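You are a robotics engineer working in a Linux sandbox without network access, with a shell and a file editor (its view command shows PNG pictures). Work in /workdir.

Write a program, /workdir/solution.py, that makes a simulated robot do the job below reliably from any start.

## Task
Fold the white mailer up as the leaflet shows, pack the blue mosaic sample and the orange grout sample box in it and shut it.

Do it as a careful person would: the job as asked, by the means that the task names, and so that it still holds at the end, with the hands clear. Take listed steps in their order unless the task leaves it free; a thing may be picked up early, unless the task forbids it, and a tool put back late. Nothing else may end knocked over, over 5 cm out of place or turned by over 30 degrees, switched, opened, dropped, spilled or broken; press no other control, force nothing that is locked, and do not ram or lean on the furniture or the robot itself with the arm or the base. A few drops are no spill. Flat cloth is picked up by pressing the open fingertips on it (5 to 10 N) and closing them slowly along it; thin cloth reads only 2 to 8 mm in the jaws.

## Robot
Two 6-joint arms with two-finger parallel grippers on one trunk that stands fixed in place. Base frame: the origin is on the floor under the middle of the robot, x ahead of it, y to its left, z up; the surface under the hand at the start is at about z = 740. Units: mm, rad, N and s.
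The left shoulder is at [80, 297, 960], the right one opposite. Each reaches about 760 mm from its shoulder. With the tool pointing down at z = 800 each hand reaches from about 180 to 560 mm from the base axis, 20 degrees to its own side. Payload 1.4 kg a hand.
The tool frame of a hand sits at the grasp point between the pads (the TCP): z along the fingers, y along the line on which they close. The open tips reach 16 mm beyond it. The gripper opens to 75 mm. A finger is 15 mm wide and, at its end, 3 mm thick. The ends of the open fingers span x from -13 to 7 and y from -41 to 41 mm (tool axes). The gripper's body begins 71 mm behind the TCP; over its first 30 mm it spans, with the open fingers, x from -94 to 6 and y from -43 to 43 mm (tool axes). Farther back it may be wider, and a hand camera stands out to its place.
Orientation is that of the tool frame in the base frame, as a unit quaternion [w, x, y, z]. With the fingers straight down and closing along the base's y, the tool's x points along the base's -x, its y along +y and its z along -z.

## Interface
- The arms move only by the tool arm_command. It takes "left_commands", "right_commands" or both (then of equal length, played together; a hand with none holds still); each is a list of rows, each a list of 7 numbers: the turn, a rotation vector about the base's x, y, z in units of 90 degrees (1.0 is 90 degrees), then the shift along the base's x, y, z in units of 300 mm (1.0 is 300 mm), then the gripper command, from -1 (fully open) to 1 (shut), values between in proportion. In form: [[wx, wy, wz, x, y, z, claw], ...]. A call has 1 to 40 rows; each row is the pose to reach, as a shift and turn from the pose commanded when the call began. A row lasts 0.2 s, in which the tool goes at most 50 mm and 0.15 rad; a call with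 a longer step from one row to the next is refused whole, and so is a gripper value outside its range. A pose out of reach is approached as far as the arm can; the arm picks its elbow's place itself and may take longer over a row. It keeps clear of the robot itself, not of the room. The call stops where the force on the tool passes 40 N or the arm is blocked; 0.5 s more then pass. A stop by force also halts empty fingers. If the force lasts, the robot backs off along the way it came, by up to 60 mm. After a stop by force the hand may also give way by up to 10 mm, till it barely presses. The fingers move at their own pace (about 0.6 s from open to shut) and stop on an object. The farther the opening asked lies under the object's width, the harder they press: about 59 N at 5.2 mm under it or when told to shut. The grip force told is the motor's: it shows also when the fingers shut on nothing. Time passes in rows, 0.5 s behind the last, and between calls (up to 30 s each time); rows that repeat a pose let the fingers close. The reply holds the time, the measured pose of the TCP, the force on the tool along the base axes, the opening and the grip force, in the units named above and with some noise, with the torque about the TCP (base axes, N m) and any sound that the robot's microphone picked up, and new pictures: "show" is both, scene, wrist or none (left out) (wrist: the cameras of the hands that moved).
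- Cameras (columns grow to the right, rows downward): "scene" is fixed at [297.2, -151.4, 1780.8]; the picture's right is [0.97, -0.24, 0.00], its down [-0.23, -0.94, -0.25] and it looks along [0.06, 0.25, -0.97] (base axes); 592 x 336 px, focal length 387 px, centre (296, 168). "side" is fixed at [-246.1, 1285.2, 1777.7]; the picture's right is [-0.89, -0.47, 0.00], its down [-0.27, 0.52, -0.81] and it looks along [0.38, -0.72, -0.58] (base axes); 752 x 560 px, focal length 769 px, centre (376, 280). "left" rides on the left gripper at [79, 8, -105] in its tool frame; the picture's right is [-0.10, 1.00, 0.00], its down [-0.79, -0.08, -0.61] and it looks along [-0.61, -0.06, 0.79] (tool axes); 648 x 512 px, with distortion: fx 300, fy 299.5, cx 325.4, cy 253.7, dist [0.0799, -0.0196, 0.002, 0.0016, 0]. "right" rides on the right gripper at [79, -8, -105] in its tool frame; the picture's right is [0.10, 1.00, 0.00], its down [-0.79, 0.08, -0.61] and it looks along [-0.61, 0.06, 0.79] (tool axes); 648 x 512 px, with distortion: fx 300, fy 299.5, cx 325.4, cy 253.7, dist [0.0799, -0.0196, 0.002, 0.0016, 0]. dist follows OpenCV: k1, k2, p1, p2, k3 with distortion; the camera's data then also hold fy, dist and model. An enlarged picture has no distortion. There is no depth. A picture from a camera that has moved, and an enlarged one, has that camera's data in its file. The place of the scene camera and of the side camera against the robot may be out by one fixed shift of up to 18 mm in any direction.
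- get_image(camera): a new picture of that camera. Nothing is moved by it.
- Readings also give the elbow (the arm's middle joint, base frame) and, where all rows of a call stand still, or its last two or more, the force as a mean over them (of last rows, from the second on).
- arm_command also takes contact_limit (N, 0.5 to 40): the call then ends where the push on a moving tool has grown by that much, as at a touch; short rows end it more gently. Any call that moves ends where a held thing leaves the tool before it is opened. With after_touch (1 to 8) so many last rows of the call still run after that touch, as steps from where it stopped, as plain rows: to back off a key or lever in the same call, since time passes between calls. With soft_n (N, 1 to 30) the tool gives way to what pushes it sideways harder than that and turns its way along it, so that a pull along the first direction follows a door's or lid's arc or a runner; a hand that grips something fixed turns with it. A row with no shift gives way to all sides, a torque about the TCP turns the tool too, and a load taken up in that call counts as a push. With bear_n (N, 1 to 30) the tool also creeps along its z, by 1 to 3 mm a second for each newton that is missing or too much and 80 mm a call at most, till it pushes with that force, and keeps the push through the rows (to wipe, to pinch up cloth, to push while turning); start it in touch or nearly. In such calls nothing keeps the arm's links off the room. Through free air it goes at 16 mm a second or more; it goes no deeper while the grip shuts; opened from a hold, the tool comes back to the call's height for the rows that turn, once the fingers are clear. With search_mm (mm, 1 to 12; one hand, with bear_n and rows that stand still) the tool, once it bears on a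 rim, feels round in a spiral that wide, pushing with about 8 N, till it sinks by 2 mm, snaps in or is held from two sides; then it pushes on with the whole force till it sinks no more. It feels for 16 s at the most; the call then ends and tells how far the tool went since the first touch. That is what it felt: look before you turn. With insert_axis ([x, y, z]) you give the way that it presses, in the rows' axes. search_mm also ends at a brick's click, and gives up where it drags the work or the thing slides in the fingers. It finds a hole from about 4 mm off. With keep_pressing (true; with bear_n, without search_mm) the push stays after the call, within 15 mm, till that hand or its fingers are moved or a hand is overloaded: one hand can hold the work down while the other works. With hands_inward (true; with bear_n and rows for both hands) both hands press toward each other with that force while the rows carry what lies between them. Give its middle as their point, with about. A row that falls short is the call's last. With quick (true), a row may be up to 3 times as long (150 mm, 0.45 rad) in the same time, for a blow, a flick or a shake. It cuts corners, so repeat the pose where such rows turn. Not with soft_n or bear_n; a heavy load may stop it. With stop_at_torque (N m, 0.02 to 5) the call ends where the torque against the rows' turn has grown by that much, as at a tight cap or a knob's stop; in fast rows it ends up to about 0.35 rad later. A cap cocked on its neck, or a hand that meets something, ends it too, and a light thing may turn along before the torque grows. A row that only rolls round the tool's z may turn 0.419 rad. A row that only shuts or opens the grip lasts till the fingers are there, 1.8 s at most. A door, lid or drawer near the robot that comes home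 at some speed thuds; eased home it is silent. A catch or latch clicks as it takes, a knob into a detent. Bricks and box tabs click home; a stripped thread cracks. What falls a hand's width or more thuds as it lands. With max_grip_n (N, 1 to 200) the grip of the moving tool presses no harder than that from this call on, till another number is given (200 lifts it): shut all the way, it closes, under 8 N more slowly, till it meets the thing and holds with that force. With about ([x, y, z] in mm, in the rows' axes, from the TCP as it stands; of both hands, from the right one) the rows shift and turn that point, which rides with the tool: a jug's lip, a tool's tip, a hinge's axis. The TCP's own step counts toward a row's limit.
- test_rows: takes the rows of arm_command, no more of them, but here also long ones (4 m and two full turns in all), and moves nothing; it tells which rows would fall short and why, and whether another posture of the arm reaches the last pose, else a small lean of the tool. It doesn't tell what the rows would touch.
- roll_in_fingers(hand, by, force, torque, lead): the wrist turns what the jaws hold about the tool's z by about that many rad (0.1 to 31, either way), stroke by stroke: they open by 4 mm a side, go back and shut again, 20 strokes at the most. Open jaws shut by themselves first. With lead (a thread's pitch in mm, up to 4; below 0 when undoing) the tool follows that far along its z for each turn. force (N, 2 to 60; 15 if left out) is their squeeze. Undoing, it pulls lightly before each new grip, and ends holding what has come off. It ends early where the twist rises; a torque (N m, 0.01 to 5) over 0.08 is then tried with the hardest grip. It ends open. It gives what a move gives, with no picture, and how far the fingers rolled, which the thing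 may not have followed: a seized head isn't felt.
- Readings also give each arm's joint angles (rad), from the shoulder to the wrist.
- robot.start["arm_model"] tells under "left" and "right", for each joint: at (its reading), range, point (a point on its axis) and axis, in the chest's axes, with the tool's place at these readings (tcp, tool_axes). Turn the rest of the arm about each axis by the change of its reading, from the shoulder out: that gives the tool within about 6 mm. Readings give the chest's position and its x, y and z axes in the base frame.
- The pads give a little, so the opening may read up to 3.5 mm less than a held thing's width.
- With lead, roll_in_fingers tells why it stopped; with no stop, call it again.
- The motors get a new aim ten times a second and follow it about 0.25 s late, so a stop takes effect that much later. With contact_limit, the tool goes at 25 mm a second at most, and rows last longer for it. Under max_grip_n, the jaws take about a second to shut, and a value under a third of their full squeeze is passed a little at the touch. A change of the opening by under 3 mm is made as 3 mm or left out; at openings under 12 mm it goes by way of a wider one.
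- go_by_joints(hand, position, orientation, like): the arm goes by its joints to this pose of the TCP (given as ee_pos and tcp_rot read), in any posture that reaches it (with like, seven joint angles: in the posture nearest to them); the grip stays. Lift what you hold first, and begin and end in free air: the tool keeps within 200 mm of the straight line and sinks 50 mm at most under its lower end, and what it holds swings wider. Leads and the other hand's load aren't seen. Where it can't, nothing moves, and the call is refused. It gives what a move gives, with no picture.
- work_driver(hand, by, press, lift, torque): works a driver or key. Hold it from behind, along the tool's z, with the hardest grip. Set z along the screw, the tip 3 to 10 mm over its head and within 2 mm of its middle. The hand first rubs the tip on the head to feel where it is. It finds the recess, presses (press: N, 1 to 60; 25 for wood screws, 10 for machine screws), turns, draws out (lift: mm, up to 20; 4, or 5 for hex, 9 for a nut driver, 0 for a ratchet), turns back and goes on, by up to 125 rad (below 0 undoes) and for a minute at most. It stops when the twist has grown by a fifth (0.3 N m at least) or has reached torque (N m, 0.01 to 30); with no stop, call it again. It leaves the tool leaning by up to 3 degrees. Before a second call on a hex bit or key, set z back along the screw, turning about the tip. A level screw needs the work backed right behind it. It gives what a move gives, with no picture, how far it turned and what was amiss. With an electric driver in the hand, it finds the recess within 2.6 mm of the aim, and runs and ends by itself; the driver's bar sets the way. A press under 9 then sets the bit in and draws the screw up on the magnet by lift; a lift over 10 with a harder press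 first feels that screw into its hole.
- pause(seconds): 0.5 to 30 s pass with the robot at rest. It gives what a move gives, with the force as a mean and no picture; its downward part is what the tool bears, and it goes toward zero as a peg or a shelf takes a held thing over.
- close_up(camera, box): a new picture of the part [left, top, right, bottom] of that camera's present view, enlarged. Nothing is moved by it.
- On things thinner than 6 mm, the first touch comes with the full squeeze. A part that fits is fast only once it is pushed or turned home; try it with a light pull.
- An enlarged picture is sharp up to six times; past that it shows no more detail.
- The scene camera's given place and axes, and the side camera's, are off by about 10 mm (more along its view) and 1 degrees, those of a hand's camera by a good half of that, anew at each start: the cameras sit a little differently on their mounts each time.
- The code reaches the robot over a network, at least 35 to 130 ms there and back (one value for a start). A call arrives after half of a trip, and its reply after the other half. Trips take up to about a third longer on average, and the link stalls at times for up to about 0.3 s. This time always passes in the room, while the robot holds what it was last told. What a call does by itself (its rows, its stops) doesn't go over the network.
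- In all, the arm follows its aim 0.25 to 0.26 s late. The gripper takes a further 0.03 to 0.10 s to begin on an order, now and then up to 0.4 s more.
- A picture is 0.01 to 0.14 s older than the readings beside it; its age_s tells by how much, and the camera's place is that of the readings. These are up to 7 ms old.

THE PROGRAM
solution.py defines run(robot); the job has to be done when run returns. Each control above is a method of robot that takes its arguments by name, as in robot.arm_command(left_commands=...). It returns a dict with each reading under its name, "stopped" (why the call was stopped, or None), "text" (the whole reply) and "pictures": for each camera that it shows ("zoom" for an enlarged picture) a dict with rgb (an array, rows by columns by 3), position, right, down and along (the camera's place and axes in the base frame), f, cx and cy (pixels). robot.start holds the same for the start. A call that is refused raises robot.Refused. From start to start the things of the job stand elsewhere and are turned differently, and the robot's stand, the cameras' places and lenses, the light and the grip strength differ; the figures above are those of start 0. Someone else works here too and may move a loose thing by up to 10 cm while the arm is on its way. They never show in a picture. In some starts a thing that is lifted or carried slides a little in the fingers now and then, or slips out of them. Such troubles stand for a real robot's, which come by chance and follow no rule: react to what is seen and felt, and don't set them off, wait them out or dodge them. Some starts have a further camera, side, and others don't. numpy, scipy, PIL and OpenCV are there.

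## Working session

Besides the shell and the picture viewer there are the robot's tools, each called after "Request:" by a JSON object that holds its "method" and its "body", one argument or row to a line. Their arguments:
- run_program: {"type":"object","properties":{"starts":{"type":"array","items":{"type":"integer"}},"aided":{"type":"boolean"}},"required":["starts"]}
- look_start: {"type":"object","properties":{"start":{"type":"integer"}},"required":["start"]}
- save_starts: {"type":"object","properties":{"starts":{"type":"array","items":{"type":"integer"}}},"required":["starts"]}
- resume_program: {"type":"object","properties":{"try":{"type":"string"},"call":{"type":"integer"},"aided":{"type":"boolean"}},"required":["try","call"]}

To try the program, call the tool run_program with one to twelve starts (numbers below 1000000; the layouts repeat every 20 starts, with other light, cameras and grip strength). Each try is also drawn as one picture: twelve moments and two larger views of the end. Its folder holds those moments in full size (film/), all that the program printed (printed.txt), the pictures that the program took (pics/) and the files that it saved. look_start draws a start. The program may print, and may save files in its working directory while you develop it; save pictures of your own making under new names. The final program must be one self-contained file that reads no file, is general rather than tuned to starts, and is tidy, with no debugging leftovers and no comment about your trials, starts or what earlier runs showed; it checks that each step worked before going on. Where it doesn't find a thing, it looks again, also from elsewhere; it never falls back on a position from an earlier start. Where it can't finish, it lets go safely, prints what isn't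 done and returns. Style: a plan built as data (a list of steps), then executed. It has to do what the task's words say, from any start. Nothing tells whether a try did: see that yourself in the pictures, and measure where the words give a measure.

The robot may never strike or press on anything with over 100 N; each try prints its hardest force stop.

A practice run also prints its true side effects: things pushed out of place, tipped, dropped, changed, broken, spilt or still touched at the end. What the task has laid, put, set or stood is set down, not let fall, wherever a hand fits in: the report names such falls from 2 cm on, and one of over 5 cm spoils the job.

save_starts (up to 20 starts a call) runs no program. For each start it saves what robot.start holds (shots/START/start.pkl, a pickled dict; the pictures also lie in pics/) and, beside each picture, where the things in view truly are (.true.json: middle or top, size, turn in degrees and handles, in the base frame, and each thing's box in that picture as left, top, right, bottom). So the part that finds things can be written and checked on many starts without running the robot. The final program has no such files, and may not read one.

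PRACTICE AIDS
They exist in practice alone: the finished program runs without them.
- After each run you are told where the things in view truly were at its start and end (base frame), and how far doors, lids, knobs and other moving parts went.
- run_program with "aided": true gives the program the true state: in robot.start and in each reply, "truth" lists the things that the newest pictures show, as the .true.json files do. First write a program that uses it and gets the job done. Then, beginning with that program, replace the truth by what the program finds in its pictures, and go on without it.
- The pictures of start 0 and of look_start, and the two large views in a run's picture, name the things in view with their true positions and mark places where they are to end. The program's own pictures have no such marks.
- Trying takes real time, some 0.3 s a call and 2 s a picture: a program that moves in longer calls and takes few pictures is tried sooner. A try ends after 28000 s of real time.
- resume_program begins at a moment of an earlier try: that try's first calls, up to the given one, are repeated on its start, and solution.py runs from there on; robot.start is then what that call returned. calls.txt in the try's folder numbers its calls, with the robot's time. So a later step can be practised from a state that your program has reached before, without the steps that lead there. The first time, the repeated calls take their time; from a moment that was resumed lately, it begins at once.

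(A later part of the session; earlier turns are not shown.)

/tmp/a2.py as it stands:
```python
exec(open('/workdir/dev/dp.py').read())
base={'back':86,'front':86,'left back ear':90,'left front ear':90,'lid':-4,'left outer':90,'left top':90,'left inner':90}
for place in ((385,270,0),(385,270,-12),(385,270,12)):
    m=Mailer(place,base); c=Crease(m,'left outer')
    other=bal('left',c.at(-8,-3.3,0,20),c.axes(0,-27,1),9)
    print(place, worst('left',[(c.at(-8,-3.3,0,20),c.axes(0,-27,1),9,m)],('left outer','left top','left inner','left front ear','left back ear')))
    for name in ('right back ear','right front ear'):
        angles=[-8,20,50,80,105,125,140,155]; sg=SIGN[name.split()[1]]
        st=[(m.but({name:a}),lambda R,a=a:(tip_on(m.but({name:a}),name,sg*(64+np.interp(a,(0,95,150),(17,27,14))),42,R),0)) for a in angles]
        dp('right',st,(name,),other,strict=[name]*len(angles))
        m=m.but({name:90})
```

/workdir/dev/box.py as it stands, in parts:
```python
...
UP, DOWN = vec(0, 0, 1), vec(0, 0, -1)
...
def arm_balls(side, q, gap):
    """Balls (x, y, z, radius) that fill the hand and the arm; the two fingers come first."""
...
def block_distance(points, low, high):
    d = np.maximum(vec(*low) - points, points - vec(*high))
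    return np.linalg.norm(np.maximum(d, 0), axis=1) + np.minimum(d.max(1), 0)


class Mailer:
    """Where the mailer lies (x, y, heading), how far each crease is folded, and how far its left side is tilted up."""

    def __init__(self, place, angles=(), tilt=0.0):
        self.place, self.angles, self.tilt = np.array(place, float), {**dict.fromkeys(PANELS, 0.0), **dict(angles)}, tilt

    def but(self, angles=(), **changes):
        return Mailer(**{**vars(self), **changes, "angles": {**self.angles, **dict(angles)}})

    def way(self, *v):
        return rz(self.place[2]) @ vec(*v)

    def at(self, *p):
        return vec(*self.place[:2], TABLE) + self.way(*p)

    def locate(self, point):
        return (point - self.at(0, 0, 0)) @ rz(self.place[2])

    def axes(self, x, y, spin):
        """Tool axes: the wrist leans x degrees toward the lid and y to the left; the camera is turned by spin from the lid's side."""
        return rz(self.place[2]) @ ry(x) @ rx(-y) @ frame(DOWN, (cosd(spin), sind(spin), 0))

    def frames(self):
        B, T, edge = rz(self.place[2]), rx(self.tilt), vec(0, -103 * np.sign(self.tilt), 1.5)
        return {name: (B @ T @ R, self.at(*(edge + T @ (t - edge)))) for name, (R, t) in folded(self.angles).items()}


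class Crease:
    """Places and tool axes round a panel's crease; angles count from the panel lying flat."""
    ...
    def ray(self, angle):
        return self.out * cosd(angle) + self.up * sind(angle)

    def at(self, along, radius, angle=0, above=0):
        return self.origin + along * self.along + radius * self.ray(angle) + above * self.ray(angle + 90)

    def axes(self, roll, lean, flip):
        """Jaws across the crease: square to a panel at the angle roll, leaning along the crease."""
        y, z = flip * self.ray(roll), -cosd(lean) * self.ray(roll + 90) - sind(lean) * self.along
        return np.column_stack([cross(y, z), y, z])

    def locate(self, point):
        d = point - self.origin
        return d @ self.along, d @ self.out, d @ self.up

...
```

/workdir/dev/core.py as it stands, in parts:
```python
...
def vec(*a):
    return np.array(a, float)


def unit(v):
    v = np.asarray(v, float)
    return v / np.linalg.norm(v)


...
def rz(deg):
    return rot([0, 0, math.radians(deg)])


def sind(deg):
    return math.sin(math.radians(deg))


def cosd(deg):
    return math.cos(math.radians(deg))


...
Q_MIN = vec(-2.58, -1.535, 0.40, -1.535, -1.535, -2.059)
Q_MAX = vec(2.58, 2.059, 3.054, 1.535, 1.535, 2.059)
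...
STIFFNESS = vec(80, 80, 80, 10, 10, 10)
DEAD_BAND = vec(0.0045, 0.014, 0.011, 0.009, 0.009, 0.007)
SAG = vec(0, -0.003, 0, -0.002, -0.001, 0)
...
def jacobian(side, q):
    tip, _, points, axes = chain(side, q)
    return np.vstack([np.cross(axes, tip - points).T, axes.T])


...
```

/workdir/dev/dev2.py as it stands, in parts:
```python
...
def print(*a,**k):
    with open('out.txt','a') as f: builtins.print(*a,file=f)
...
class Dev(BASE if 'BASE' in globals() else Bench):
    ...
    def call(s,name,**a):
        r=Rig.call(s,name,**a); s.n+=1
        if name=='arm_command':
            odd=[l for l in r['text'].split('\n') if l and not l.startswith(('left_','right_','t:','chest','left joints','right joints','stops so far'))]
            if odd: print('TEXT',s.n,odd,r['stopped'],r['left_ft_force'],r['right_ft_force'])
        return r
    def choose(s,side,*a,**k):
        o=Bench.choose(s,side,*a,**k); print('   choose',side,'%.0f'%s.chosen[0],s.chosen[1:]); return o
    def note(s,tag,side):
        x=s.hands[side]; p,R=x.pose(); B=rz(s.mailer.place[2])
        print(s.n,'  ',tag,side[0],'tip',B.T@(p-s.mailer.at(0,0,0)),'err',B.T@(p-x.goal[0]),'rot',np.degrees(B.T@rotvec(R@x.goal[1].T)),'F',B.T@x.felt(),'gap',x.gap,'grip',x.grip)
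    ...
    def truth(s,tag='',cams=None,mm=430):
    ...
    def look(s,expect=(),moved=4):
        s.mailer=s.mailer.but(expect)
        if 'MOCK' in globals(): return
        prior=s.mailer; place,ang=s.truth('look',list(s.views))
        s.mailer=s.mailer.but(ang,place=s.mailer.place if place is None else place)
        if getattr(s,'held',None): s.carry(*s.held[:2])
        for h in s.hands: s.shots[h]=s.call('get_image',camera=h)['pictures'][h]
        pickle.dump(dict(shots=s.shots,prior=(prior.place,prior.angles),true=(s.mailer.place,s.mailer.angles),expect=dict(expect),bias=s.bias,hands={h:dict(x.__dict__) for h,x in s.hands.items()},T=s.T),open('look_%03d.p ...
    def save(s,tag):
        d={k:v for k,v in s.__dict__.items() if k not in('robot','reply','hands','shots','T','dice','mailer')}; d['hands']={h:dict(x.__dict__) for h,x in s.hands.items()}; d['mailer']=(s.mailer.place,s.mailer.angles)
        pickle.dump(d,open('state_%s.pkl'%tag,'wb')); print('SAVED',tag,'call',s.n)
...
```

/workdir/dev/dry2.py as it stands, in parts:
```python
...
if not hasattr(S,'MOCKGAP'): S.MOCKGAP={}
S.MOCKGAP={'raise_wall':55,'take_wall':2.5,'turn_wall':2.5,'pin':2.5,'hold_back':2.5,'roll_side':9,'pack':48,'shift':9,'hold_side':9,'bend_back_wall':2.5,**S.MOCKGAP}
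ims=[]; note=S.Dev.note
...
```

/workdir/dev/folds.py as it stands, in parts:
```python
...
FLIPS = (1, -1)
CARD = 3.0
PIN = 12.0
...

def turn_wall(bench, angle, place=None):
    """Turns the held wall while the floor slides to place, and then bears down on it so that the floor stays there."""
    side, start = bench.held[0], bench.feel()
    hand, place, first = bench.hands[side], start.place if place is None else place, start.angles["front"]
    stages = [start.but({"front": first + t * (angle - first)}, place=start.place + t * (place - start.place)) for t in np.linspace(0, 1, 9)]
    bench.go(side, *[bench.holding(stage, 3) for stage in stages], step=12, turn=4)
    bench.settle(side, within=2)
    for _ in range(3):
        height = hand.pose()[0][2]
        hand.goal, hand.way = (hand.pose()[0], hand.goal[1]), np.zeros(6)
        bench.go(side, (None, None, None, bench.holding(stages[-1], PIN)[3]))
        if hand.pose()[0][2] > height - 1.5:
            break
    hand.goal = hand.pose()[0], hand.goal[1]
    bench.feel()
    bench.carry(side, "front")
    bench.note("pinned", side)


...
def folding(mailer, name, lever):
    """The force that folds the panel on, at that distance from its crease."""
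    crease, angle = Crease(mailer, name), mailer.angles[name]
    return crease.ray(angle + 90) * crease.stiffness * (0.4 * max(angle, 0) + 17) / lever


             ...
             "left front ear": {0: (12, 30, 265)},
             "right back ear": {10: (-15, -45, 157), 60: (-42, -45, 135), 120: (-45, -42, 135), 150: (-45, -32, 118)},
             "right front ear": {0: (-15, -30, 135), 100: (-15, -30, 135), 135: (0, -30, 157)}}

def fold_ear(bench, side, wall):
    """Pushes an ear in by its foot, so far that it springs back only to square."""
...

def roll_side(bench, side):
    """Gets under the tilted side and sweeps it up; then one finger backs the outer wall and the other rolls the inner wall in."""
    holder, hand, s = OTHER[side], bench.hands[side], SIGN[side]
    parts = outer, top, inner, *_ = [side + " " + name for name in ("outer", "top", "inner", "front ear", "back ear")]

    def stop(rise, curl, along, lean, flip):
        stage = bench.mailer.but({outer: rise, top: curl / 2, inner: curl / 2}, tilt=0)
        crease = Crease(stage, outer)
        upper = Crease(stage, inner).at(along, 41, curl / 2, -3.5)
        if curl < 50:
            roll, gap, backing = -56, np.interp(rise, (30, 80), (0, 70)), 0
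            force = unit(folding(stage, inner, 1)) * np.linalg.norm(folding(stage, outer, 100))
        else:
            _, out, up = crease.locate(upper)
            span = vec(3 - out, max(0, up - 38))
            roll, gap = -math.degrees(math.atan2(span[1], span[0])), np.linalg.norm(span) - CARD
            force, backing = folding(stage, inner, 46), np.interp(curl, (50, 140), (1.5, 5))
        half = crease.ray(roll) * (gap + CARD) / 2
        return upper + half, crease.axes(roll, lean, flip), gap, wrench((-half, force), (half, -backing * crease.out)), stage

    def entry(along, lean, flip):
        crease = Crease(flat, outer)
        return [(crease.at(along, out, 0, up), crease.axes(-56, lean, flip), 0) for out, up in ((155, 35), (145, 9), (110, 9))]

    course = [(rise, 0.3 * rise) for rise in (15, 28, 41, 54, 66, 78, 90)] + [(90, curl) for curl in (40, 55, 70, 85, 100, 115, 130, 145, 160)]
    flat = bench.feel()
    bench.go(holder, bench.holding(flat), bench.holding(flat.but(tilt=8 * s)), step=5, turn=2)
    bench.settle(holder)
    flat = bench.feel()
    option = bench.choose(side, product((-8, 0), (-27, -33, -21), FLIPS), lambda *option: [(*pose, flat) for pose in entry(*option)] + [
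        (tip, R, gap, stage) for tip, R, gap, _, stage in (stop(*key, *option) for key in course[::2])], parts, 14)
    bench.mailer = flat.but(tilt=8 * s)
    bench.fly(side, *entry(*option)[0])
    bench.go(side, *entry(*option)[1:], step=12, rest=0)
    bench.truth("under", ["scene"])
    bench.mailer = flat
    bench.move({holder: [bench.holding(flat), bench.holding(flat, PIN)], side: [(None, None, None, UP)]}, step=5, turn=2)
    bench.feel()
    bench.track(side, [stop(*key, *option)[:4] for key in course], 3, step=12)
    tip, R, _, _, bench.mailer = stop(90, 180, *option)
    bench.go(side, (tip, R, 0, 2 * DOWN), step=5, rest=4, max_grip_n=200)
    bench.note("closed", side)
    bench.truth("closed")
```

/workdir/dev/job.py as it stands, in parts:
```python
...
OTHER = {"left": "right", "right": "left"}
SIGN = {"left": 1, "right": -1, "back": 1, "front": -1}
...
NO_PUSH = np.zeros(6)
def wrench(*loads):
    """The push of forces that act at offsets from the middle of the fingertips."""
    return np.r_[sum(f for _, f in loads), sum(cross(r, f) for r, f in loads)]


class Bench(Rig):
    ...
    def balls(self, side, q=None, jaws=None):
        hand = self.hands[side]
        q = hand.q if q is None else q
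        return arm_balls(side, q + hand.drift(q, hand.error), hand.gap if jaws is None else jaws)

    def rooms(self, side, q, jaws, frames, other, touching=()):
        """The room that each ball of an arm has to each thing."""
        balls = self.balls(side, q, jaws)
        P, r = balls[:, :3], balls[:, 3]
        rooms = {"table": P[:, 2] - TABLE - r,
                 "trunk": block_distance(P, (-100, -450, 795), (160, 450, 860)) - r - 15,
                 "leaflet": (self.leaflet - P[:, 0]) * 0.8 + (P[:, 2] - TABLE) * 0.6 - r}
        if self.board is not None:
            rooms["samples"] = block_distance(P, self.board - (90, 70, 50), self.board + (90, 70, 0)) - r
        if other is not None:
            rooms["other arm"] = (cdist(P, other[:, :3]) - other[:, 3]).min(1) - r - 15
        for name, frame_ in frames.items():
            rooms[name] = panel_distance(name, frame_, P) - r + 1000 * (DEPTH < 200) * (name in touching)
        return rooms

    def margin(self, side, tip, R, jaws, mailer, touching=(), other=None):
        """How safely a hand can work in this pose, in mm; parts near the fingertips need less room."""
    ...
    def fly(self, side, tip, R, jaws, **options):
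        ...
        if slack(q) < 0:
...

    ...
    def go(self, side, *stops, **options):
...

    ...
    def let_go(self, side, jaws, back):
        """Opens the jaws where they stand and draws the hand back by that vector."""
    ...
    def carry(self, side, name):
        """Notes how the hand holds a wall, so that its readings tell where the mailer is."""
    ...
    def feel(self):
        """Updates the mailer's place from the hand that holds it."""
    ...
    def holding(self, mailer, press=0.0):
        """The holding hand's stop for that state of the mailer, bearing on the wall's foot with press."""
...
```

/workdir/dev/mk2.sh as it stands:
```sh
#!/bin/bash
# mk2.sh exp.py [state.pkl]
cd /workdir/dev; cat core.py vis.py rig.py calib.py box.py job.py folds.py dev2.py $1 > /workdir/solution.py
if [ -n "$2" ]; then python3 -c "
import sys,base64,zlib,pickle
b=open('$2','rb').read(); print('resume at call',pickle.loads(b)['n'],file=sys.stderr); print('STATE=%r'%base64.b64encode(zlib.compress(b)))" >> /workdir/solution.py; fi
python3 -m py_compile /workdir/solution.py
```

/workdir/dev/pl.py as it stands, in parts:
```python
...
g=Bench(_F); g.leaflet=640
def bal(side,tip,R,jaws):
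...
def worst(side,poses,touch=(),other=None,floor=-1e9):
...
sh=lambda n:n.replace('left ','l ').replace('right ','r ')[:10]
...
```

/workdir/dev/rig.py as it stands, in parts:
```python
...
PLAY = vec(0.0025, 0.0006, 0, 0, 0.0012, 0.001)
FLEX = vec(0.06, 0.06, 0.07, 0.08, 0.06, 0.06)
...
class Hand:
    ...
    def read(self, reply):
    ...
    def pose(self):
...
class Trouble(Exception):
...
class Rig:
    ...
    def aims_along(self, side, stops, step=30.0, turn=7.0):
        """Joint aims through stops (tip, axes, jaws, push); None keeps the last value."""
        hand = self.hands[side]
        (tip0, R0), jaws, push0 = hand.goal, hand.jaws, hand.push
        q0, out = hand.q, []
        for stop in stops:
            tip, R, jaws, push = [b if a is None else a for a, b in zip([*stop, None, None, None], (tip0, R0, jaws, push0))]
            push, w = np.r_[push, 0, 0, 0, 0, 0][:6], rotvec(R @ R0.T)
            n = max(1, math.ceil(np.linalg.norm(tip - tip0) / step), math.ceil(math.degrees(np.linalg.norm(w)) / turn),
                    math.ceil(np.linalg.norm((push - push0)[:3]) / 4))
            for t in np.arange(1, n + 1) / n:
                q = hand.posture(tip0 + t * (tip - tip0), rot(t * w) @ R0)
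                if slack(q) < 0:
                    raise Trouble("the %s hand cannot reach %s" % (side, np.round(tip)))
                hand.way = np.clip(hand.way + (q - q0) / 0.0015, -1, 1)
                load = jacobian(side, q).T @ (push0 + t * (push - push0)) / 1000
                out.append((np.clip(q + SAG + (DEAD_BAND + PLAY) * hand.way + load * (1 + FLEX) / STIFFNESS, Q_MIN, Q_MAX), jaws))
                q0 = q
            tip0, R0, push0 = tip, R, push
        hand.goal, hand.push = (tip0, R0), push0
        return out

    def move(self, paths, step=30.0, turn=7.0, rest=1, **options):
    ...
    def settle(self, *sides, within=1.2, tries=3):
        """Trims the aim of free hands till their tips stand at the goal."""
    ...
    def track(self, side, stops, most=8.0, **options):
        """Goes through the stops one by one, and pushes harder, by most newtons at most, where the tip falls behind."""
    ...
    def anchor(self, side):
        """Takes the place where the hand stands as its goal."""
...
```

```bash
cd /workdir/dev; python3 - <<'E'
s=open('folds.py').read()
a=s.index('def roll_side(')
s=s[:a]+'''def roll_side(bench, side):
    """Gets under the tilted side and sweeps it up; then one finger backs the outer wall and the other rolls the inner wall in."""
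    holder, hand, s = OTHER[side], bench.hands[side], SIGN[side]
    parts = outer, top, inner, *_ = [side + " " + name for name in ("outer", "top", "inner", "front ear", "back ear")]

    def stop(rise, curl, along, lean, flip):
        share = np.interp(curl, (0, 24, 111, 158, 180), (0, 12, 99, 99, 67))
        stage = bench.mailer.but({outer: rise, top: share, inner: curl - share}, tilt=0)
        crease = Crease(stage, outer)
        upper = Crease(stage, inner).at(along, np.interp(curl, (100, 150), (41, 47)), curl - share, -3.5)
        if curl < 50:
            roll, gap, backing = -56, np.interp(rise, (30, 80), (0, 70)), 0
            force = unit(folding(stage, inner, 1)) * np.linalg.norm(folding(stage, outer, 100))
        else:
            _, out, up = crease.locate(upper)
            roll = np.interp(curl, (125, 155, 180), (0, 9, 5)) - math.degrees(math.atan2(max(0, up - 38), 3 - out))
            gap = (3 - out) / cosd(roll) + max(0, sind(roll)) * (64 - up) - CARD
            force = unit(folding(stage, inner, 1)) * np.interp(curl, (50, 110, 160), (1.8, 3.3, 3.8))
            backing = np.interp(curl, (50, 140), (1.5, 3.5))
        half = crease.ray(roll) * (gap + CARD) / 2
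        return upper + half, crease.axes(roll, lean, flip), gap, wrench((-half, force), (half, -backing * crease.out)), stage

    def entry(along, lean, flip):
        crease = Crease(flat, outer)
        return [(crease.at(along, out, 0, up), crease.axes(-56, lean, flip), 0) for out, up in ((155, 35), (145, 9), (110, 9))]

    course = [(rise, 0.3 * rise) for rise in (15, 28, 41, 54, 66, 78, 90)] + [(90, curl) for curl in (40, 55, 70, 85, 100, 115, 130, 145, 158)]
    flat = bench.feel()
    bench.go(holder, bench.holding(flat), bench.holding(flat.but(tilt=8 * s)), step=5, turn=2)
    bench.settle(holder)
    flat = bench.feel()
    option = bench.choose(side, product((-8, 0), (-27, -33, -21), FLIPS), lambda *option: [(*pose, flat) for pose in entry(*option)] + [
        (tip, R, gap, stage) for tip, R, gap, _, stage in (stop(*key, *option) for key in course[::2])], parts, 14)
    bench.mailer = flat.but(tilt=8 * s)
    bench.fly(side, *entry(*option)[0])
    bench.go(side, *entry(*option)[1:], step=12, rest=0)
    bench.truth("under", ["scene"])
    bench.mailer = flat
    bench.move({holder: [bench.holding(flat), bench.holding(flat, PIN)], side: [(None, None, None, UP)]}, step=5, turn=2)
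    bench.feel()
    bench.track(side, [stop(*key, *option)[:4] for key in course], 2, step=12)
    tip, R, _, _, stage = stop(90, 180, *option)
    bench.go(side, (tip, R, 0, NO_PUSH), step=20, rest=5, max_grip_n=20)
    bench.note("closed", side); bench.truth("closed", ["scene"])
    bench.go(side, (hand.pose()[0], Crease(stage, outer).axes(0, *option[1:]), None, 20 * DOWN), rest=2)
    bench.note("pressed", side); bench.truth("pressed", ["scene"])
    bench.go(side, (None, None, None, 3 * DOWN), rest=3, max_grip_n=200)
    bench.mailer = stage.but({top: 90, inner: 90})
    bench.note("clamped", side); bench.truth("clamped", ["scene"])
    if hand.gap > 11.5:
        raise Trouble("the %s inner wall is not down" % side)


def hold_side(bench, side):
    """Leaves the mailer to the hand that has just rolled that side; the other hand lets go."""
    hand, helper = bench.hands[side], bench.hands[OTHER[side]]
    bench.let_go(helper.side, 28, -60 * helper.pose()[1][:, 2])
    bench.anchor(side)
    tip, R = hand.goal
    across = R[:, 1] * np.sign(R[:, 1] @ bench.mailer.way(0, 1, 0))
    heading = math.degrees(math.atan2(-across[0], across[1]))
    foot = rz(heading) @ vec(bench.mailer.locate(tip)[0], SIGN[side] * 99.6, 0)
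    bench.mailer = bench.mailer.but(place=(*(tip - foot)[:2], heading))
    bench.carry(side, side + " outer")
    bench.note("holds", side); bench.truth("holds", ["scene"])
'''
s=s.replace('''"right back ear": {10: (-15, -45, 157), 60: (-42, -45, 135), 120: (-45, -42, 135), 150: (-45, -32, 118)},
             "right front ear": {0: (-15, -30, 135), 100: (-15, -30, 135), 135: (0, -30, 157)}}''',
'''"right back ear": {0: (5, -58, 190), 105: (-45, -45, 135), 145: (-45, -30, 112)},
             "right front ear": {0: (-25, -45, 270), 105: (0, -45, 247), 145: (0, -32, 228)}}''')
s=s.replace("def turn_wall(bench, angle, place=None):","def slide(bench, place, angle=None):").replace('"""Turns the held wall while the floor slides to place, and then bears down on it so that the floor stays there."""','"""Slides the floor to place while the held front wall turns to that angle; then bears down so that the floor stays there."""')
s=s.replace('''    hand, place, first = bench.hands[side], start.place if place is None else place, start.angles["front"]
    stages = [start.but({"front": first + t * (angle - first)},''','''    hand, first = bench.hands[side], start.angles["front"]
    stages = [start.but({"front": first + t * ((angle or first) - first)},''')
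s=s.replace('''    bench.feel()
    bench.carry(side, "front")
    bench.note("pinned", side)''','''    bench.feel()
    bench.carry(*bench.held[:2])
    bench.note("pinned", side)''')
open('folds.py','w').write(s)
d=open('dev2.py').read()
d=d.replace("if name=='arm_command':","if name in('arm_command','pause'):")
open('dev2.py','w').write(d)
d=open('dry2.py').read()
d=d.replace("'turn_wall':2.5","'slide':2.5").replace("'hold_side':9","'hold_side':9")
open('dry2.py','w').write(d)
E
cat > x1.py <<'E'
def exp(g):
    g.verbose=True
    roll_side(g,'left'); g.verbose=False; hold_side(g,'left'); slide(g,vec(385,270,0)); g.look(); g.save('f')
    fold_ear(g,'right','back'); fold_ear(g,'right','front'); g.save('g')
    g.verbose=True
    roll_side(g,'right'); g.save('h')
E
./mk2.sh x1.py ../runs/056_start3/state_e.pkl; python3 dry2.py; python3 dry2.py -v | grep choose
```

```text
3 2s 18 16 9 ['solution.Trouble: the right hand has no room to work (front)']
   choose left 18 ('table', (-8, -27, 1))
   choose right 16 ('right front ear', (0, 0, 0))
   choose right 9 ('right wing', (0, 0, 0))
  File "/workdir/solution.py", line 1165, in choose
    o=Bench.choose(s,side,*a,**k); print('   choose',side,'%.0f'%s.chosen[0],s.chosen[1:]); return o
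  File "/workdir/solution.py", line 716, in chooseresume at call 212
```

```bash
cd /workdir/dev; cat > /tmp/a3.py <<'E'
exec(open('/workdir/dev/pl.py').read())
base={'back':86,'front':86,'left back ear':90,'left front ear':90,'lid':-4,'left outer':90,'left top':90,'left inner':90,'right back ear':90,'right front ear':90}
side='right'; parts = outer, top, inner, *_ = [side + " " + name for name in ("outer", "top", "inner", "front ear", "back ear")]
def stop(m,rise, curl, along, lean, flip):
        share = np.interp(curl, (0, 24, 111, 158, 180), (0, 12, 99, 99, 67))
        stage = m.but({outer: rise, top: share, inner: curl - share}, tilt=0)
        crease = Crease(stage, outer)
        upper = Crease(stage, inner).at(along, np.interp(curl, (100, 150), (41, 47)), curl - share, -3.5)
        if curl < 50:
            roll, gap, backing = -56, np.interp(rise, (30, 80), (0, 70)), 0
        else:
            _, out, up = crease.locate(upper)
            roll = np.interp(curl, (125, 155, 180), (0, 9, 5)) - math.degrees(math.atan2(max(0, up - 38), 3 - out))
            gap = (3 - out) / cosd(roll) + max(0, sind(roll)) * (64 - up) - CARD
        half = crease.ray(roll) * (gap + CARD) / 2
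        return upper + half, crease.axes(roll, lean, flip), gap, stage
course = [(rise, 0.3 * rise) for rise in (15, 41, 66, 90)] + [(90, curl) for curl in (55, 85, 115, 145, 158,180)]
for place in ((385,270,0),(385,270,15),(385,240,25),(400,270,30),(400,240,-12)):
  m=Mailer(place,base); c=Crease(m,'left outer'); other=bal('left',c.at(-8,-3.3,0,20),c.axes(0,-27,1),9); cr=Crease(m,outer)
  print(place, worst('left',[(c.at(-8,-3.3,0,20),c.axes(0,-27,1),9,m)],('left outer','left top','left inner','left front ear','left back ear')))
  for flip in (1,-1):
    res=[]
    for along in (-8,0,10,20):
      for lean in (-40,-33,-27,-20,-10,0):
        P=[(cr.at(along,o,0,u),cr.axes(-56,lean,flip),0,m) for o,u in((155,35),(110,9))]+[stop(m,*k,along,lean,flip) for k in course]
        r=[g.margin(side,*p,parts,other) for p in P]
        res.append((min(r)[0],along,lean,' '.join('%.0f%s'%(v,'' if v>15 else sh(w)) for v,w in r)))
    res.sort(reverse=True)
    for r in res[:2]: print('  ',flip,r[1:])
E
python3 /tmp/a3.py
```

```text
(385, 270, 0) (28.5, 'left top')
   1 (0, -27, '7reach -3table 12reach 14reach 17 21 21 11reach -4front -13front -15reach -14front')
   1 (10, -33, '9reach -10table 9table 16 19 22 18 11reach -7front -15front -16front -16front')
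   -1 (20, 0, '49 23 41 63 30 -15r wing -13r wing -13r wing -200reach -200reach -200reach -200reach')
   -1 (20, -10, '49 23 42 63 42 -10r wing -9r wing -14r wing -200reach -200reach -200reach -200reach')
(385, 270, 15) (19.7, 'trunk')
   1 (-8, -27, '-124reach -115reach -115reach -111reach -106reach -101reach 1reach -116reach -126reach -129reach -129reach -131reach')
   1 (0, -27, '-125reach -116reach -116reach -112reach -107reach -101reach -100reach -117reach -127reach -130reach -131reach -132reach')
   -1 (-8, -40, '33 7table 26 45 53 51 40 35 26 15front 10front 10front')
   -1 (0, -40, '33 7table 26 45 53 52 41 36 32 20 17 15')
(385, 240, 25) (10.7, 'trunk')
   1 (-8, -27, '-156reach -143reach -143reach -137reach -129reach -121reach -118reach -138reach -150reach -155reach -156reach -157reach')
   1 (0, -27, '-156reach -143reach -143reach -137reach -129reach -121reach -119reach -139reach -151reach -156reach -157reach -158reach')
   -1 (-8, -33, '42 16 35 51 59 55 45 40 33 25 20 20')
   -1 (0, -33, '42 16 35 51 59 46 41 41 37 28 26 21')
(400, 270, 30) (23.2, 'trunk')
   1 (-8, -27, '-163reach -150reach -150reach -144reach -137reach -128reach -126reach -147reach -160reach -166reach -167reach -168reach')
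   1 (0, -27, '-162reach -150reach -150reach -145reach -137reach -128reach -126reach -147reach -161reach -166reach -168reach -168reach')
   -1 (-8, -40, '33 7table 25 45 53 51 40 35 26 15front 10front 10front')
   -1 (0, -40, '33 7table 25 45 53 52 41 35 32 20 17 15')
(400, 240, -12) (28.3, 'left top')
   1 (20, -40, '-34trunk -31trunk -29trunk 1trunk 12trunk 19 4front 6front -18front -15front -15front -15front')
   1 (0, -33, '-26trunk -38trunk -27trunk -4trunk 7trunk 14trunk 17 20 -15front -18front -18reach -17front')
   -1 (20, 0, '49 23 42 64 30 -15r wing -13r wing -13r wing -200reach -200reach -200reach -200reach')
   -1 (20, -10, '42 23 42 58 43 -10r wing -9r wing -14r wing -105reach -200reach -200reach -200reach')
```

```bash
cd /workdir/dev; sed -i 's/^for place in .*/for place in ((400,245,20),(400,230,15),(405,250,25)):/; s/for flip in (1,-1)/for flip in (-1,)/; s/for lean in (-40,-33,-27,-20,-10,0)/for lean in (-37,-34,-31,-27)/' /tmp/a3.py; python3 /tmp/a3.py; sed -i 's/^for place in .*/for place in ((400,245,20),(400,230,15)):/' /tmp/a2.py; python3 /tmp/a2.py
```

```text
(400, 245, 20) (28.6, 'left top')
   -1 (-8, -34, '42 16 34 50 59 57 44 40 32 23 19 19')
   -1 (0, -34, '42 16 34 50 59 48 43 42 38 16 13reach 21')
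(400, 230, 15) (28.6, 'left top')
   -1 (-8, -31, '43 17 36 53 61 51 46 42 36 25 21 23')
   -1 (-8, -34, '42 16 34 50 59 57 44 40 32 23 19 19')
(405, 250, 25) (28.6, 'left top')
   -1 (-8, -34, '41 15 34 50 59 57 44 39 32 17 14reach 19')
   -1 (-8, -37, '37 11table 30 48 56 54 42 37 28 19 14front 15front')
(400, 245, 20) (28.6, 'left top')
-60,-60,112:-10table | -30,-60,157:10reach | -45,-45,135:27 | -45,-45,135:34 | -45,-45,135:30 | -45,-45,135:21 | -45,-30,112:16r front ea | -45,-30,112:18front
-60,-15,112:24 | -60,-15,112:28 | -60,-30,112:25 | -45,-45,135:36 | -45,-45,135:34 | -30,-60,157:21 | -30,-60,157:17r top | -30,-60,157:9front
(400, 230, 15) (28.6, 'left top')
-60,-60,112:-10table | -15,-60,157:17reach | -30,-45,135:37 | -30,-45,135:39 | -30,-45,135:26 | -30,-30,112:24 | -30,-30,112:19 | -45,-30,112:18
-45,-30,247:30 | -45,-30,247:33 | -30,-45,247:21 | -15,-45,247:23 | 0,-45,247:28 | 0,-45,247:22 | 0,-45,247:13front | 0,-30,225:11reach
```

```bash
cd /workdir/dev; sed -i 's/product((-8, 0), (-27, -33, -21), FLIPS)/product((-8, 0), (-29, -33, -25), (s,))/' folds.py; cat > x1.py <<'E'
def exp(g):
    g.verbose=True
    roll_side(g,'left'); g.verbose=False; hold_side(g,'left'); slide(g,vec(385,255,-2)); g.look(); g.save('f')
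    fold_ear(g,'right','back'); fold_ear(g,'right','front'); slide(g,vec(400,235,15)); g.look(); g.save('g')
    g.verbose=True
    roll_side(g,'right'); g.save('h')
E
./mk2.sh x1.py ../runs/056_start3/state_e.pkl; python3 dry2.py; python3 dry2.py -v | grep choose
```

```text
3 2s 17 16 9 ['!! call 234 platform 12 hands 99', '!! call 271 platform 12 hands 99', 'solution.Trouble: the right hand has no room to work (samples)']
   choose left 17 ('table', (-8, -29, 1))
   choose right 16 ('right front ear', (0, 0, 0))
   choose right 9 ('right wing', (0, 0, 0))
  File "/workdir/solution.py", line 1165, in choose
    o=Bench.choose(s,side,*a,**k); print('   choose',side,'%.0f'%s.chosen[0],s.chosen[1:]); return o
  File "/workdir/solution.py", line 716, in chooseresume at call 212
```

```bash
cd /workdir/dev; python3 - <<'E'
s=open('folds.py').read()
s=s.replace("((155, 35), (145, 9), (110, 9))","((160, 60), (140, 37), (99, 35))")
s=s.replace("(15, 28, 41, 54, 66, 78, 90)","(28, 41, 54, 66, 78, 90)").replace("tilt=8 * s","tilt=13 * s")
open('folds.py','w').write(s)
E
./mk2.sh x1.py ../runs/056_start3/state_e.pkl;  python3 dry2.py -v | grep -v track | cut -c1-150
```

```text
   choose left 22 ('front', (-8, -29, 1))
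232    closed l tip [ -8.2 101.5  20.9] err [-0.2 -0.  -0.1] rot [-0.  0. -0.] F [ 0.1  0.1 -0.5] gap 9 grip 50
!! call 233 platform 12 hands 99
233    pressed l tip [ -8.3 101.5  20.8] err [-0.2 -0.  -0.1] rot [-0.  0. -0.] F [ 0.2  0.  -0.6] gap 9 grip 50
234    clamped l tip [ -8.3 101.5  20.8] err [-0.2 -0.  -0.1] rot [-0.  0. -0.] F [ 0.2  0.  -0.6] gap 9 grip 50
236    holds l tip [-8.3 99.6 20.8] err [0. 0. 0.] rot [0. 0. 0.] F [ 0.2  0.  -0.6] gap 9 grip 50
238    pinned l tip [-8.3 99.6 20.7] err [0. 0. 0.] rot [-0.  0. -0.] F [ 0.1  0.  -0.6] gap 2.5 grip 50
SAVED f call 238
   choose right 16 ('right front ear', (0, 0, 0))
   choose right 9 ('right wing', (0, 0, 0))
!! call 270 platform 12 hands 99
270    pinned l tip [-8.3 99.6 20.6] err [0. 0. 0.] rot [ 0.  0. -0.] F [ 0.2  0.  -0.6] gap 2.5 grip 50
SAVED g call 270
   choose right 14 ('samples', (-8, -33, -1))
!! call 274 platform 14 hands 99
290    closed r tip [  -7.9 -101.4   21. ] err [0.1 0.  0. ] rot [ 0. -0. -0.] F [-0.  -0.  -0.3] gap 9 grip 50
291    pressed r tip [  -7.9 -101.4   21.1] err [0.1 0.  0. ] rot [ 0. -0. -0.] F [ 0.   0.  -0.3] gap 9 grip 50
292    clamped r tip [  -7.9 -101.4   21.1] err [0.1 0.  0. ] rot [ 0. -0. -0.] F [ 0.   0.  -0.3] gap 9 grip 50
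SAVED h call 292
resume at call 212
```

```bash
cd /workdir/dev; python3 - <<'E'
s=open('rig.py').read()
s=s.replace('''                load = jacobian(side, q).T @ (push0 + t * (push - push0)) / 1000
                out.append((np.clip(q + SAG + (DEAD_BAND + PLAY) * hand.way + load * (1 + FLEX) / STIFFNESS, Q_MIN, Q_MAX), jaws))
''','''                free = q + SAG + (DEAD_BAND + PLAY) * hand.way
                lead = jacobian(side, q).T @ (push0 + t * (push - push0)) / 1000 * (1 + FLEX) / STIFFNESS
                while np.abs(lead).max() > 0.01 and trunk_room(arm_balls(side, free + lead, jaws)).min() < 0:
                    lead *= 0.9
                out.append((np.clip(free + lead, Q_MIN, Q_MAX), jaws))
''')
open('rig.py','w').write(s)
s=open('box.py').read()
s=s.replace('''class Mailer:''','''def trunk_room(balls):
    return block_distance(balls[:, :3], (-100, -450, 795), (160, 450, 860)) - balls[:, 3] - 15


class Mailer:''')
open('box.py','w').write(s)
s=open('job.py').read()
s=s.replace('''"trunk": block_distance(P, (-100, -450, 795), (160, 450, 860)) - r - 15,''','''"trunk": trunk_room(balls),''')
open('job.py','w').write(s)
s=open('folds.py').read()
s=s.replace("None, 20 * DOWN), rest=2)","None, 18 * DOWN), rest=2)")
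open('folds.py','w').write(s)
E
sed -i 's/vec(385,255,-2)/vec(395,255,-2)/; s/vec(400,235,15)/vec(410,260,15)/' x1.py
./mk2.sh x1.py ../runs/056_start3/state_e.pkl;  python3 dry2.py
```

```text
3 2s 22 16 9 ['solution.Trouble: the right hand has no room to work (reach)']resume at call 212
```

```bash
cd /workdir/dev; python3 - <<'E'
s=open('/tmp/a3.py').read()
s=s[:s.index('for place in')]+'''
g.board=vec(480,-130,772)
for place in [(x,y,h) for x in(390,405,420) for y in(235,255,275) for h in (10,17,25)]:
    m=Mailer(place,base); c=Crease(m,'left outer'); other=bal('left',c.at(-8,-3.3,0,20),c.axes(0,-29,1),9); cr=Crease(m,outer); flip=-1
    res=[]
    for along in (-12,-4):
      for lean in (-38,-34,-30,-26):
        P=[(cr.at(along,o,0,u),cr.axes(-56,lean,flip),0,m) for o,u in((160,60),(140,37),(99,35))]+[stop(m,*k,along,lean,flip) for k in course[1:]]
        r=[g.margin(side,*p,parts,other) for p in P]
        res.append((min(r)[0],along,lean,' '.join('%.0f%s'%(v,'' if v>15 else sh(w)) for v,w in r)))
    res.sort(reverse=True)
    print(place,worst('left',[(c.at(-8,-3.3,0,20),c.axes(r,-29,1),9,m) for r in(0,13)],('left outer','left top','left inner','left front ear','left back ear')),res[0][1:])
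'''
open('/tmp/a4.py','w').write(s)
E
python3 /tmp/a4.py
```

```text
(390, 235, 10) (23.6, 'front') (-12, -34, '35 12samples 12samples 48 59 56 44 39 29 20 15front 15front')
(390, 235, 17) (19.9, 'trunk') (-4, -30, '36 13samples 12samples 49 62 44 39 39 35 18 14reach 24')
(390, 235, 25) (13.2, 'trunk') (-4, -30, '36 13samples 14samples 51 62 44 39 39 35 19 17 24')
(390, 255, 10) (23.6, 'front') (-4, -38, '33 10samples 20 47 55 53 42 37 31 21 17 17')
(390, 255, 17) (19.9, 'trunk') (-12, -34, '35 12samples 19 50 59 56 44 39 29 20 15front 15front')
(390, 255, 25) (13.2, 'trunk') (-12, -34, '34 11samples 23 50 59 56 43 39 29 20 15front 15front')
(390, 275, 10) (23.6, 'front') (-12, -38, '33 12samples 32 47 55 52 41 36 25 1reach -6reach 9front')
(390, 275, 17) (19.9, 'trunk') (-12, -38, '33 10samples 34 47 55 52 41 36 25 14front 9front 9front')
(390, 275, 25) (13.2, 'trunk') (-4, -38, '29 11samples 36 47 55 53 42 37 31 14reach 11reach 17')
(405, 235, 10) (23.5, 'front') (-4, -34, '35 12samples 10samples 47 59 53 45 41 35 21 17 21')
(405, 235, 17) (23.5, 'front') (-12, -30, '36 13samples 12samples 48 62 53 46 42 34 15 12reach 20')
(405, 235, 25) (23.6, 'front') (-12, -30, '36 13samples 13samples 50 62 53 46 42 34 17 15reach 20')
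(405, 255, 10) (23.5, 'front') (-4, -38, '33 10samples 19 47 55 53 42 37 31 14reach 9reach 17')
(405, 255, 17) (23.5, 'front') (-4, -38, '33 10samples 20 47 55 53 42 37 31 21 17 17')
(405, 255, 25) (23.6, 'front') (-12, -34, '34 11samples 17 50 59 56 43 39 29 15 13reach 15front')
(405, 275, 10) (23.5, 'front') (-4, -26, '38 15 34 56 65 35 31 31 -7reach -200reach -200reach -200reach')
(405, 275, 17) (23.5, 'front') (-12, -38, '33 10samples 34 47 55 52 41 36 25 4reach -1reach 9front')
(405, 275, 25) (23.6, 'front') (-12, -38, '29 7samples 32 47 55 52 41 36 24 12reach 9front 9front')
(420, 235, 10) (23.4, 'front') (-12, -34, '35 12samples 10samples 46 59 56 43 39 29 18 14reach 15front')
(420, 235, 17) (23.4, 'front') (-4, -34, '35 12samples 10samples 47 59 53 45 41 35 16 13reach 20')
(420, 235, 25) (23.5, 'front') (-12, -34, '34 11samples 10samples 45 59 56 43 39 29 19 14front 15front')
(420, 255, 10) (23.4, 'front') (-12, -38, '33 10samples 18 47 55 52 41 36 25 11reach 6reach 9front')
(420, 255, 17) (23.4, 'front') (-12, -38, '33 10samples 18 47 55 52 41 36 25 14front 9front 9front')
(420, 255, 25) (23.5, 'front') (-12, -38, '29 6samples 12samples 47 55 52 41 36 24 14front 9front 9front')
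(420, 275, 10) (23.4, 'front') (-4, -26, '38 15 34 56 65 35 31 31 -200reach -200reach -200reach -200reach')
(420, 275, 17) (23.4, 'front') (-12, -38, '33 10samples 34 47 55 52 41 36 25 -13reach -102reach 9front')
(420, 275, 25) (23.5, 'front') (-12, -38, '29 6samples 27 47 55 52 41 36 24 -1reach -5reach 9front')
```

```bash
cd /workdir/dev; sed -i 's/vec(410,260,15)/vec(400,235,17)/' x1.py; sed -i 's/product((-8, 0), (-29, -33, -25), (s,))/product((-8, -2), (-29, -33, -36), (s,))/; s/for key in course\[::2\])\], parts, 14)/for key in course[::-2])], parts, 14)/' folds.py; ./mk2.sh x1.py ../runs/056_start3/state_e.pkl;  python3 dry2.py
```

```text
3 3s 22 16 9 15 []resume at call 212
```

Request:
{"method": "resume_program", "body": {
  "try": "056_start3",
  "call": 212,
  "aided": true
}}

```text
start 3: the program ran to its end; ended at 446 s after 143 calls; force stops 0; side effects: sample mailer right side is still touched; sample mailer right inner is still touched; sample mailer left side is still touched; sample mailer left inner is still touched; picture: runs/058_start3/film.png
truly, at the start (base frame, mm): white mailer middle [397.0, 145.0, 741.0], turned -91.0 degrees; blue mosaic sample middle [439.0, -185.0, 760.0], turned -83.0 degrees; white mailer inside top [401.0, 145.0, 743.0], turned -91.0 degrees; orange grout sample box middle [528.0, -176.0, 761.0], turned -88.0 degrees; white mailer front wall middle [302.0, 147.0, 741.0], turned to 0.0 degrees (shut 90.0, open 0.0); white mailer left front ear middle [305.0, 275.0, 741.0], turned to -0.0 degrees (shut 90.0, open 0.0); white mailer left outer wall middle [400.0, 280.0, 741.0], turned to 0.0 degrees (shut 90.0, open 0.0); white mailer left wall top middle [400.0, 314.0, 741.0],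 turned to 0.0 degrees (shut 90.0, open 0.0); white mailer back wall middle [493.0, 143.0, 741.0], turned to -0.0 degrees (shut 90.0, open 0.0); white mailer left back ear middle [494.0, 271.0, 741.0], turned to 0.0 degrees (shut 90.0, open 0.0); white mailer right front ear middle [300.0, 18.0, 741.0], turned to -0.0 degrees (shut 90.0, open 0.0); white mailer left inner wall middle [401.0, 349.0, 741.0], turned to 0.0 degrees (shut 90.0, open 0.0); white mailer right outer wall middle [394.0, 10.0, 741.0], turned to 0.0 degrees (shut 90.0, open 0.0); blue work shorts middle [514.0, -368.0, 772.0], its own corners (two of the hem, then the upper outer ends) [[554.0, -320.0, 741.0], [444.0, -340.0, 741.0], [427.0, -317.0, 766.0], [557.0, -277.0, 745.0]], the middle of its top edge [429.0, -360.0, 785.0], 20% lying open; white mailer right wall top middle [393.0, -25.0, 741.0], turned to 0.0 degrees (shut 90.0, open 0.0); white mailer right back ear middle [489.0, 14.0, 741.0], turned to 0.0 degrees (shut 90.0, open 0.0)
truly, at the end (base frame, mm): white mailer middle [403.0, 225.0, 742.0], turned -74.0 degrees; blue mosaic sample middle [439.0, -185.0, 760.0], turned -83.0 degrees; orange grout sample box middle [528.0, -176.0, 761.0], turned -88.0 degrees; white mailer right inner wall middle [430.0, 132.0, 776.0], turned to 111.3 degrees (shut 90.0, open 0.0); white mailer right outer wall middle [432.0, 126.0, 773.0], turned to 90.0 degrees (shut 90.0, open 0.0); white mailer left inner wall middle [376.0, 318.0, 776.0], turned to 111.7 degrees (shut 90.0, open 0.0); white mailer left outer wall middle [374.0, 324.0, 773.0], turned to 90.3 degrees (shut 90.0, open 0.0); white mailer left front ear middle [337.0, 310.0, 775.0], turned to 89.9 degrees (shut 90.0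, open 0.0); white mailer right front ear middle [394.0, 118.0, 775.0], turned to 89.6 degrees (shut 90.0, open 0.0); white mailer right wall top middle [431.0, 129.0, 806.0], turned to 68.7 degrees (shut 90.0, open 0.0); white mailer left wall top middle [375.0, 321.0, 806.0], turned to 68.3 degrees (shut 90.0, open 0.0); white mailer right back ear middle [467.0, 140.0, 774.0], turned to 89.6 degrees (shut 90.0, open 0.0); white mailer left back ear middle [411.0, 332.0, 774.0], turned to 89.9 degrees (shut 90.0, open 0.0); white mailer front wall middle [338.0, 206.0, 773.0], turned to 83.4 degrees (shut 90.0, open 0.0); white mailer right lid wing middle [506.0, 135.0, 868.0], turned to 1.2 degrees (shut 90.0, open 0.0); white mailer back wall middle [467.0, 244.0, 773.0], turned to 85.6 degrees (shut 90.0, open 0.0)
truly, parts that move: white mailer front wall turns from 90 (shut) to 0 (open) degrees: 0 at the start, 0 to 87.9 on the way, 83.4 at the end; white mailer left front ear turns from 90 (shut) to 0 (open) degrees: -0 at the start, -0 to 153.9 on the way, 89.9 at the end; white mailer left outer wall turns from 90 (shut) to 0 (open) degrees: 0 at the start, 0 to 90.5 on the way, 90.3 at the end; white mailer left wall top turns from 90 (shut) to 0 (open) degrees: 0 at the start, 0 to 96.8 on the way, 68.3 at the end; white mailer back wall turns from 90 (shut) to 0 (open) degrees: -0 at the start, -0 to 92.1 on the way, 85.6 at the end; white mailer left back ear turns from 90 (shut) to 0 (open) degrees: 0 at the start, -17.8 to 151.4 on the way, 89.9 at the end; white mailer right front ear turns from 90 (shut) to 0 (open) degrees: -0 at the start, -0 to 150.3 on the way, 89.6 at the end; white mailer left inner wall turns from 90 (shut) to 0 (open) degrees: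 0 at the start, 0 to 112 on the way, 111.7 at the end
```

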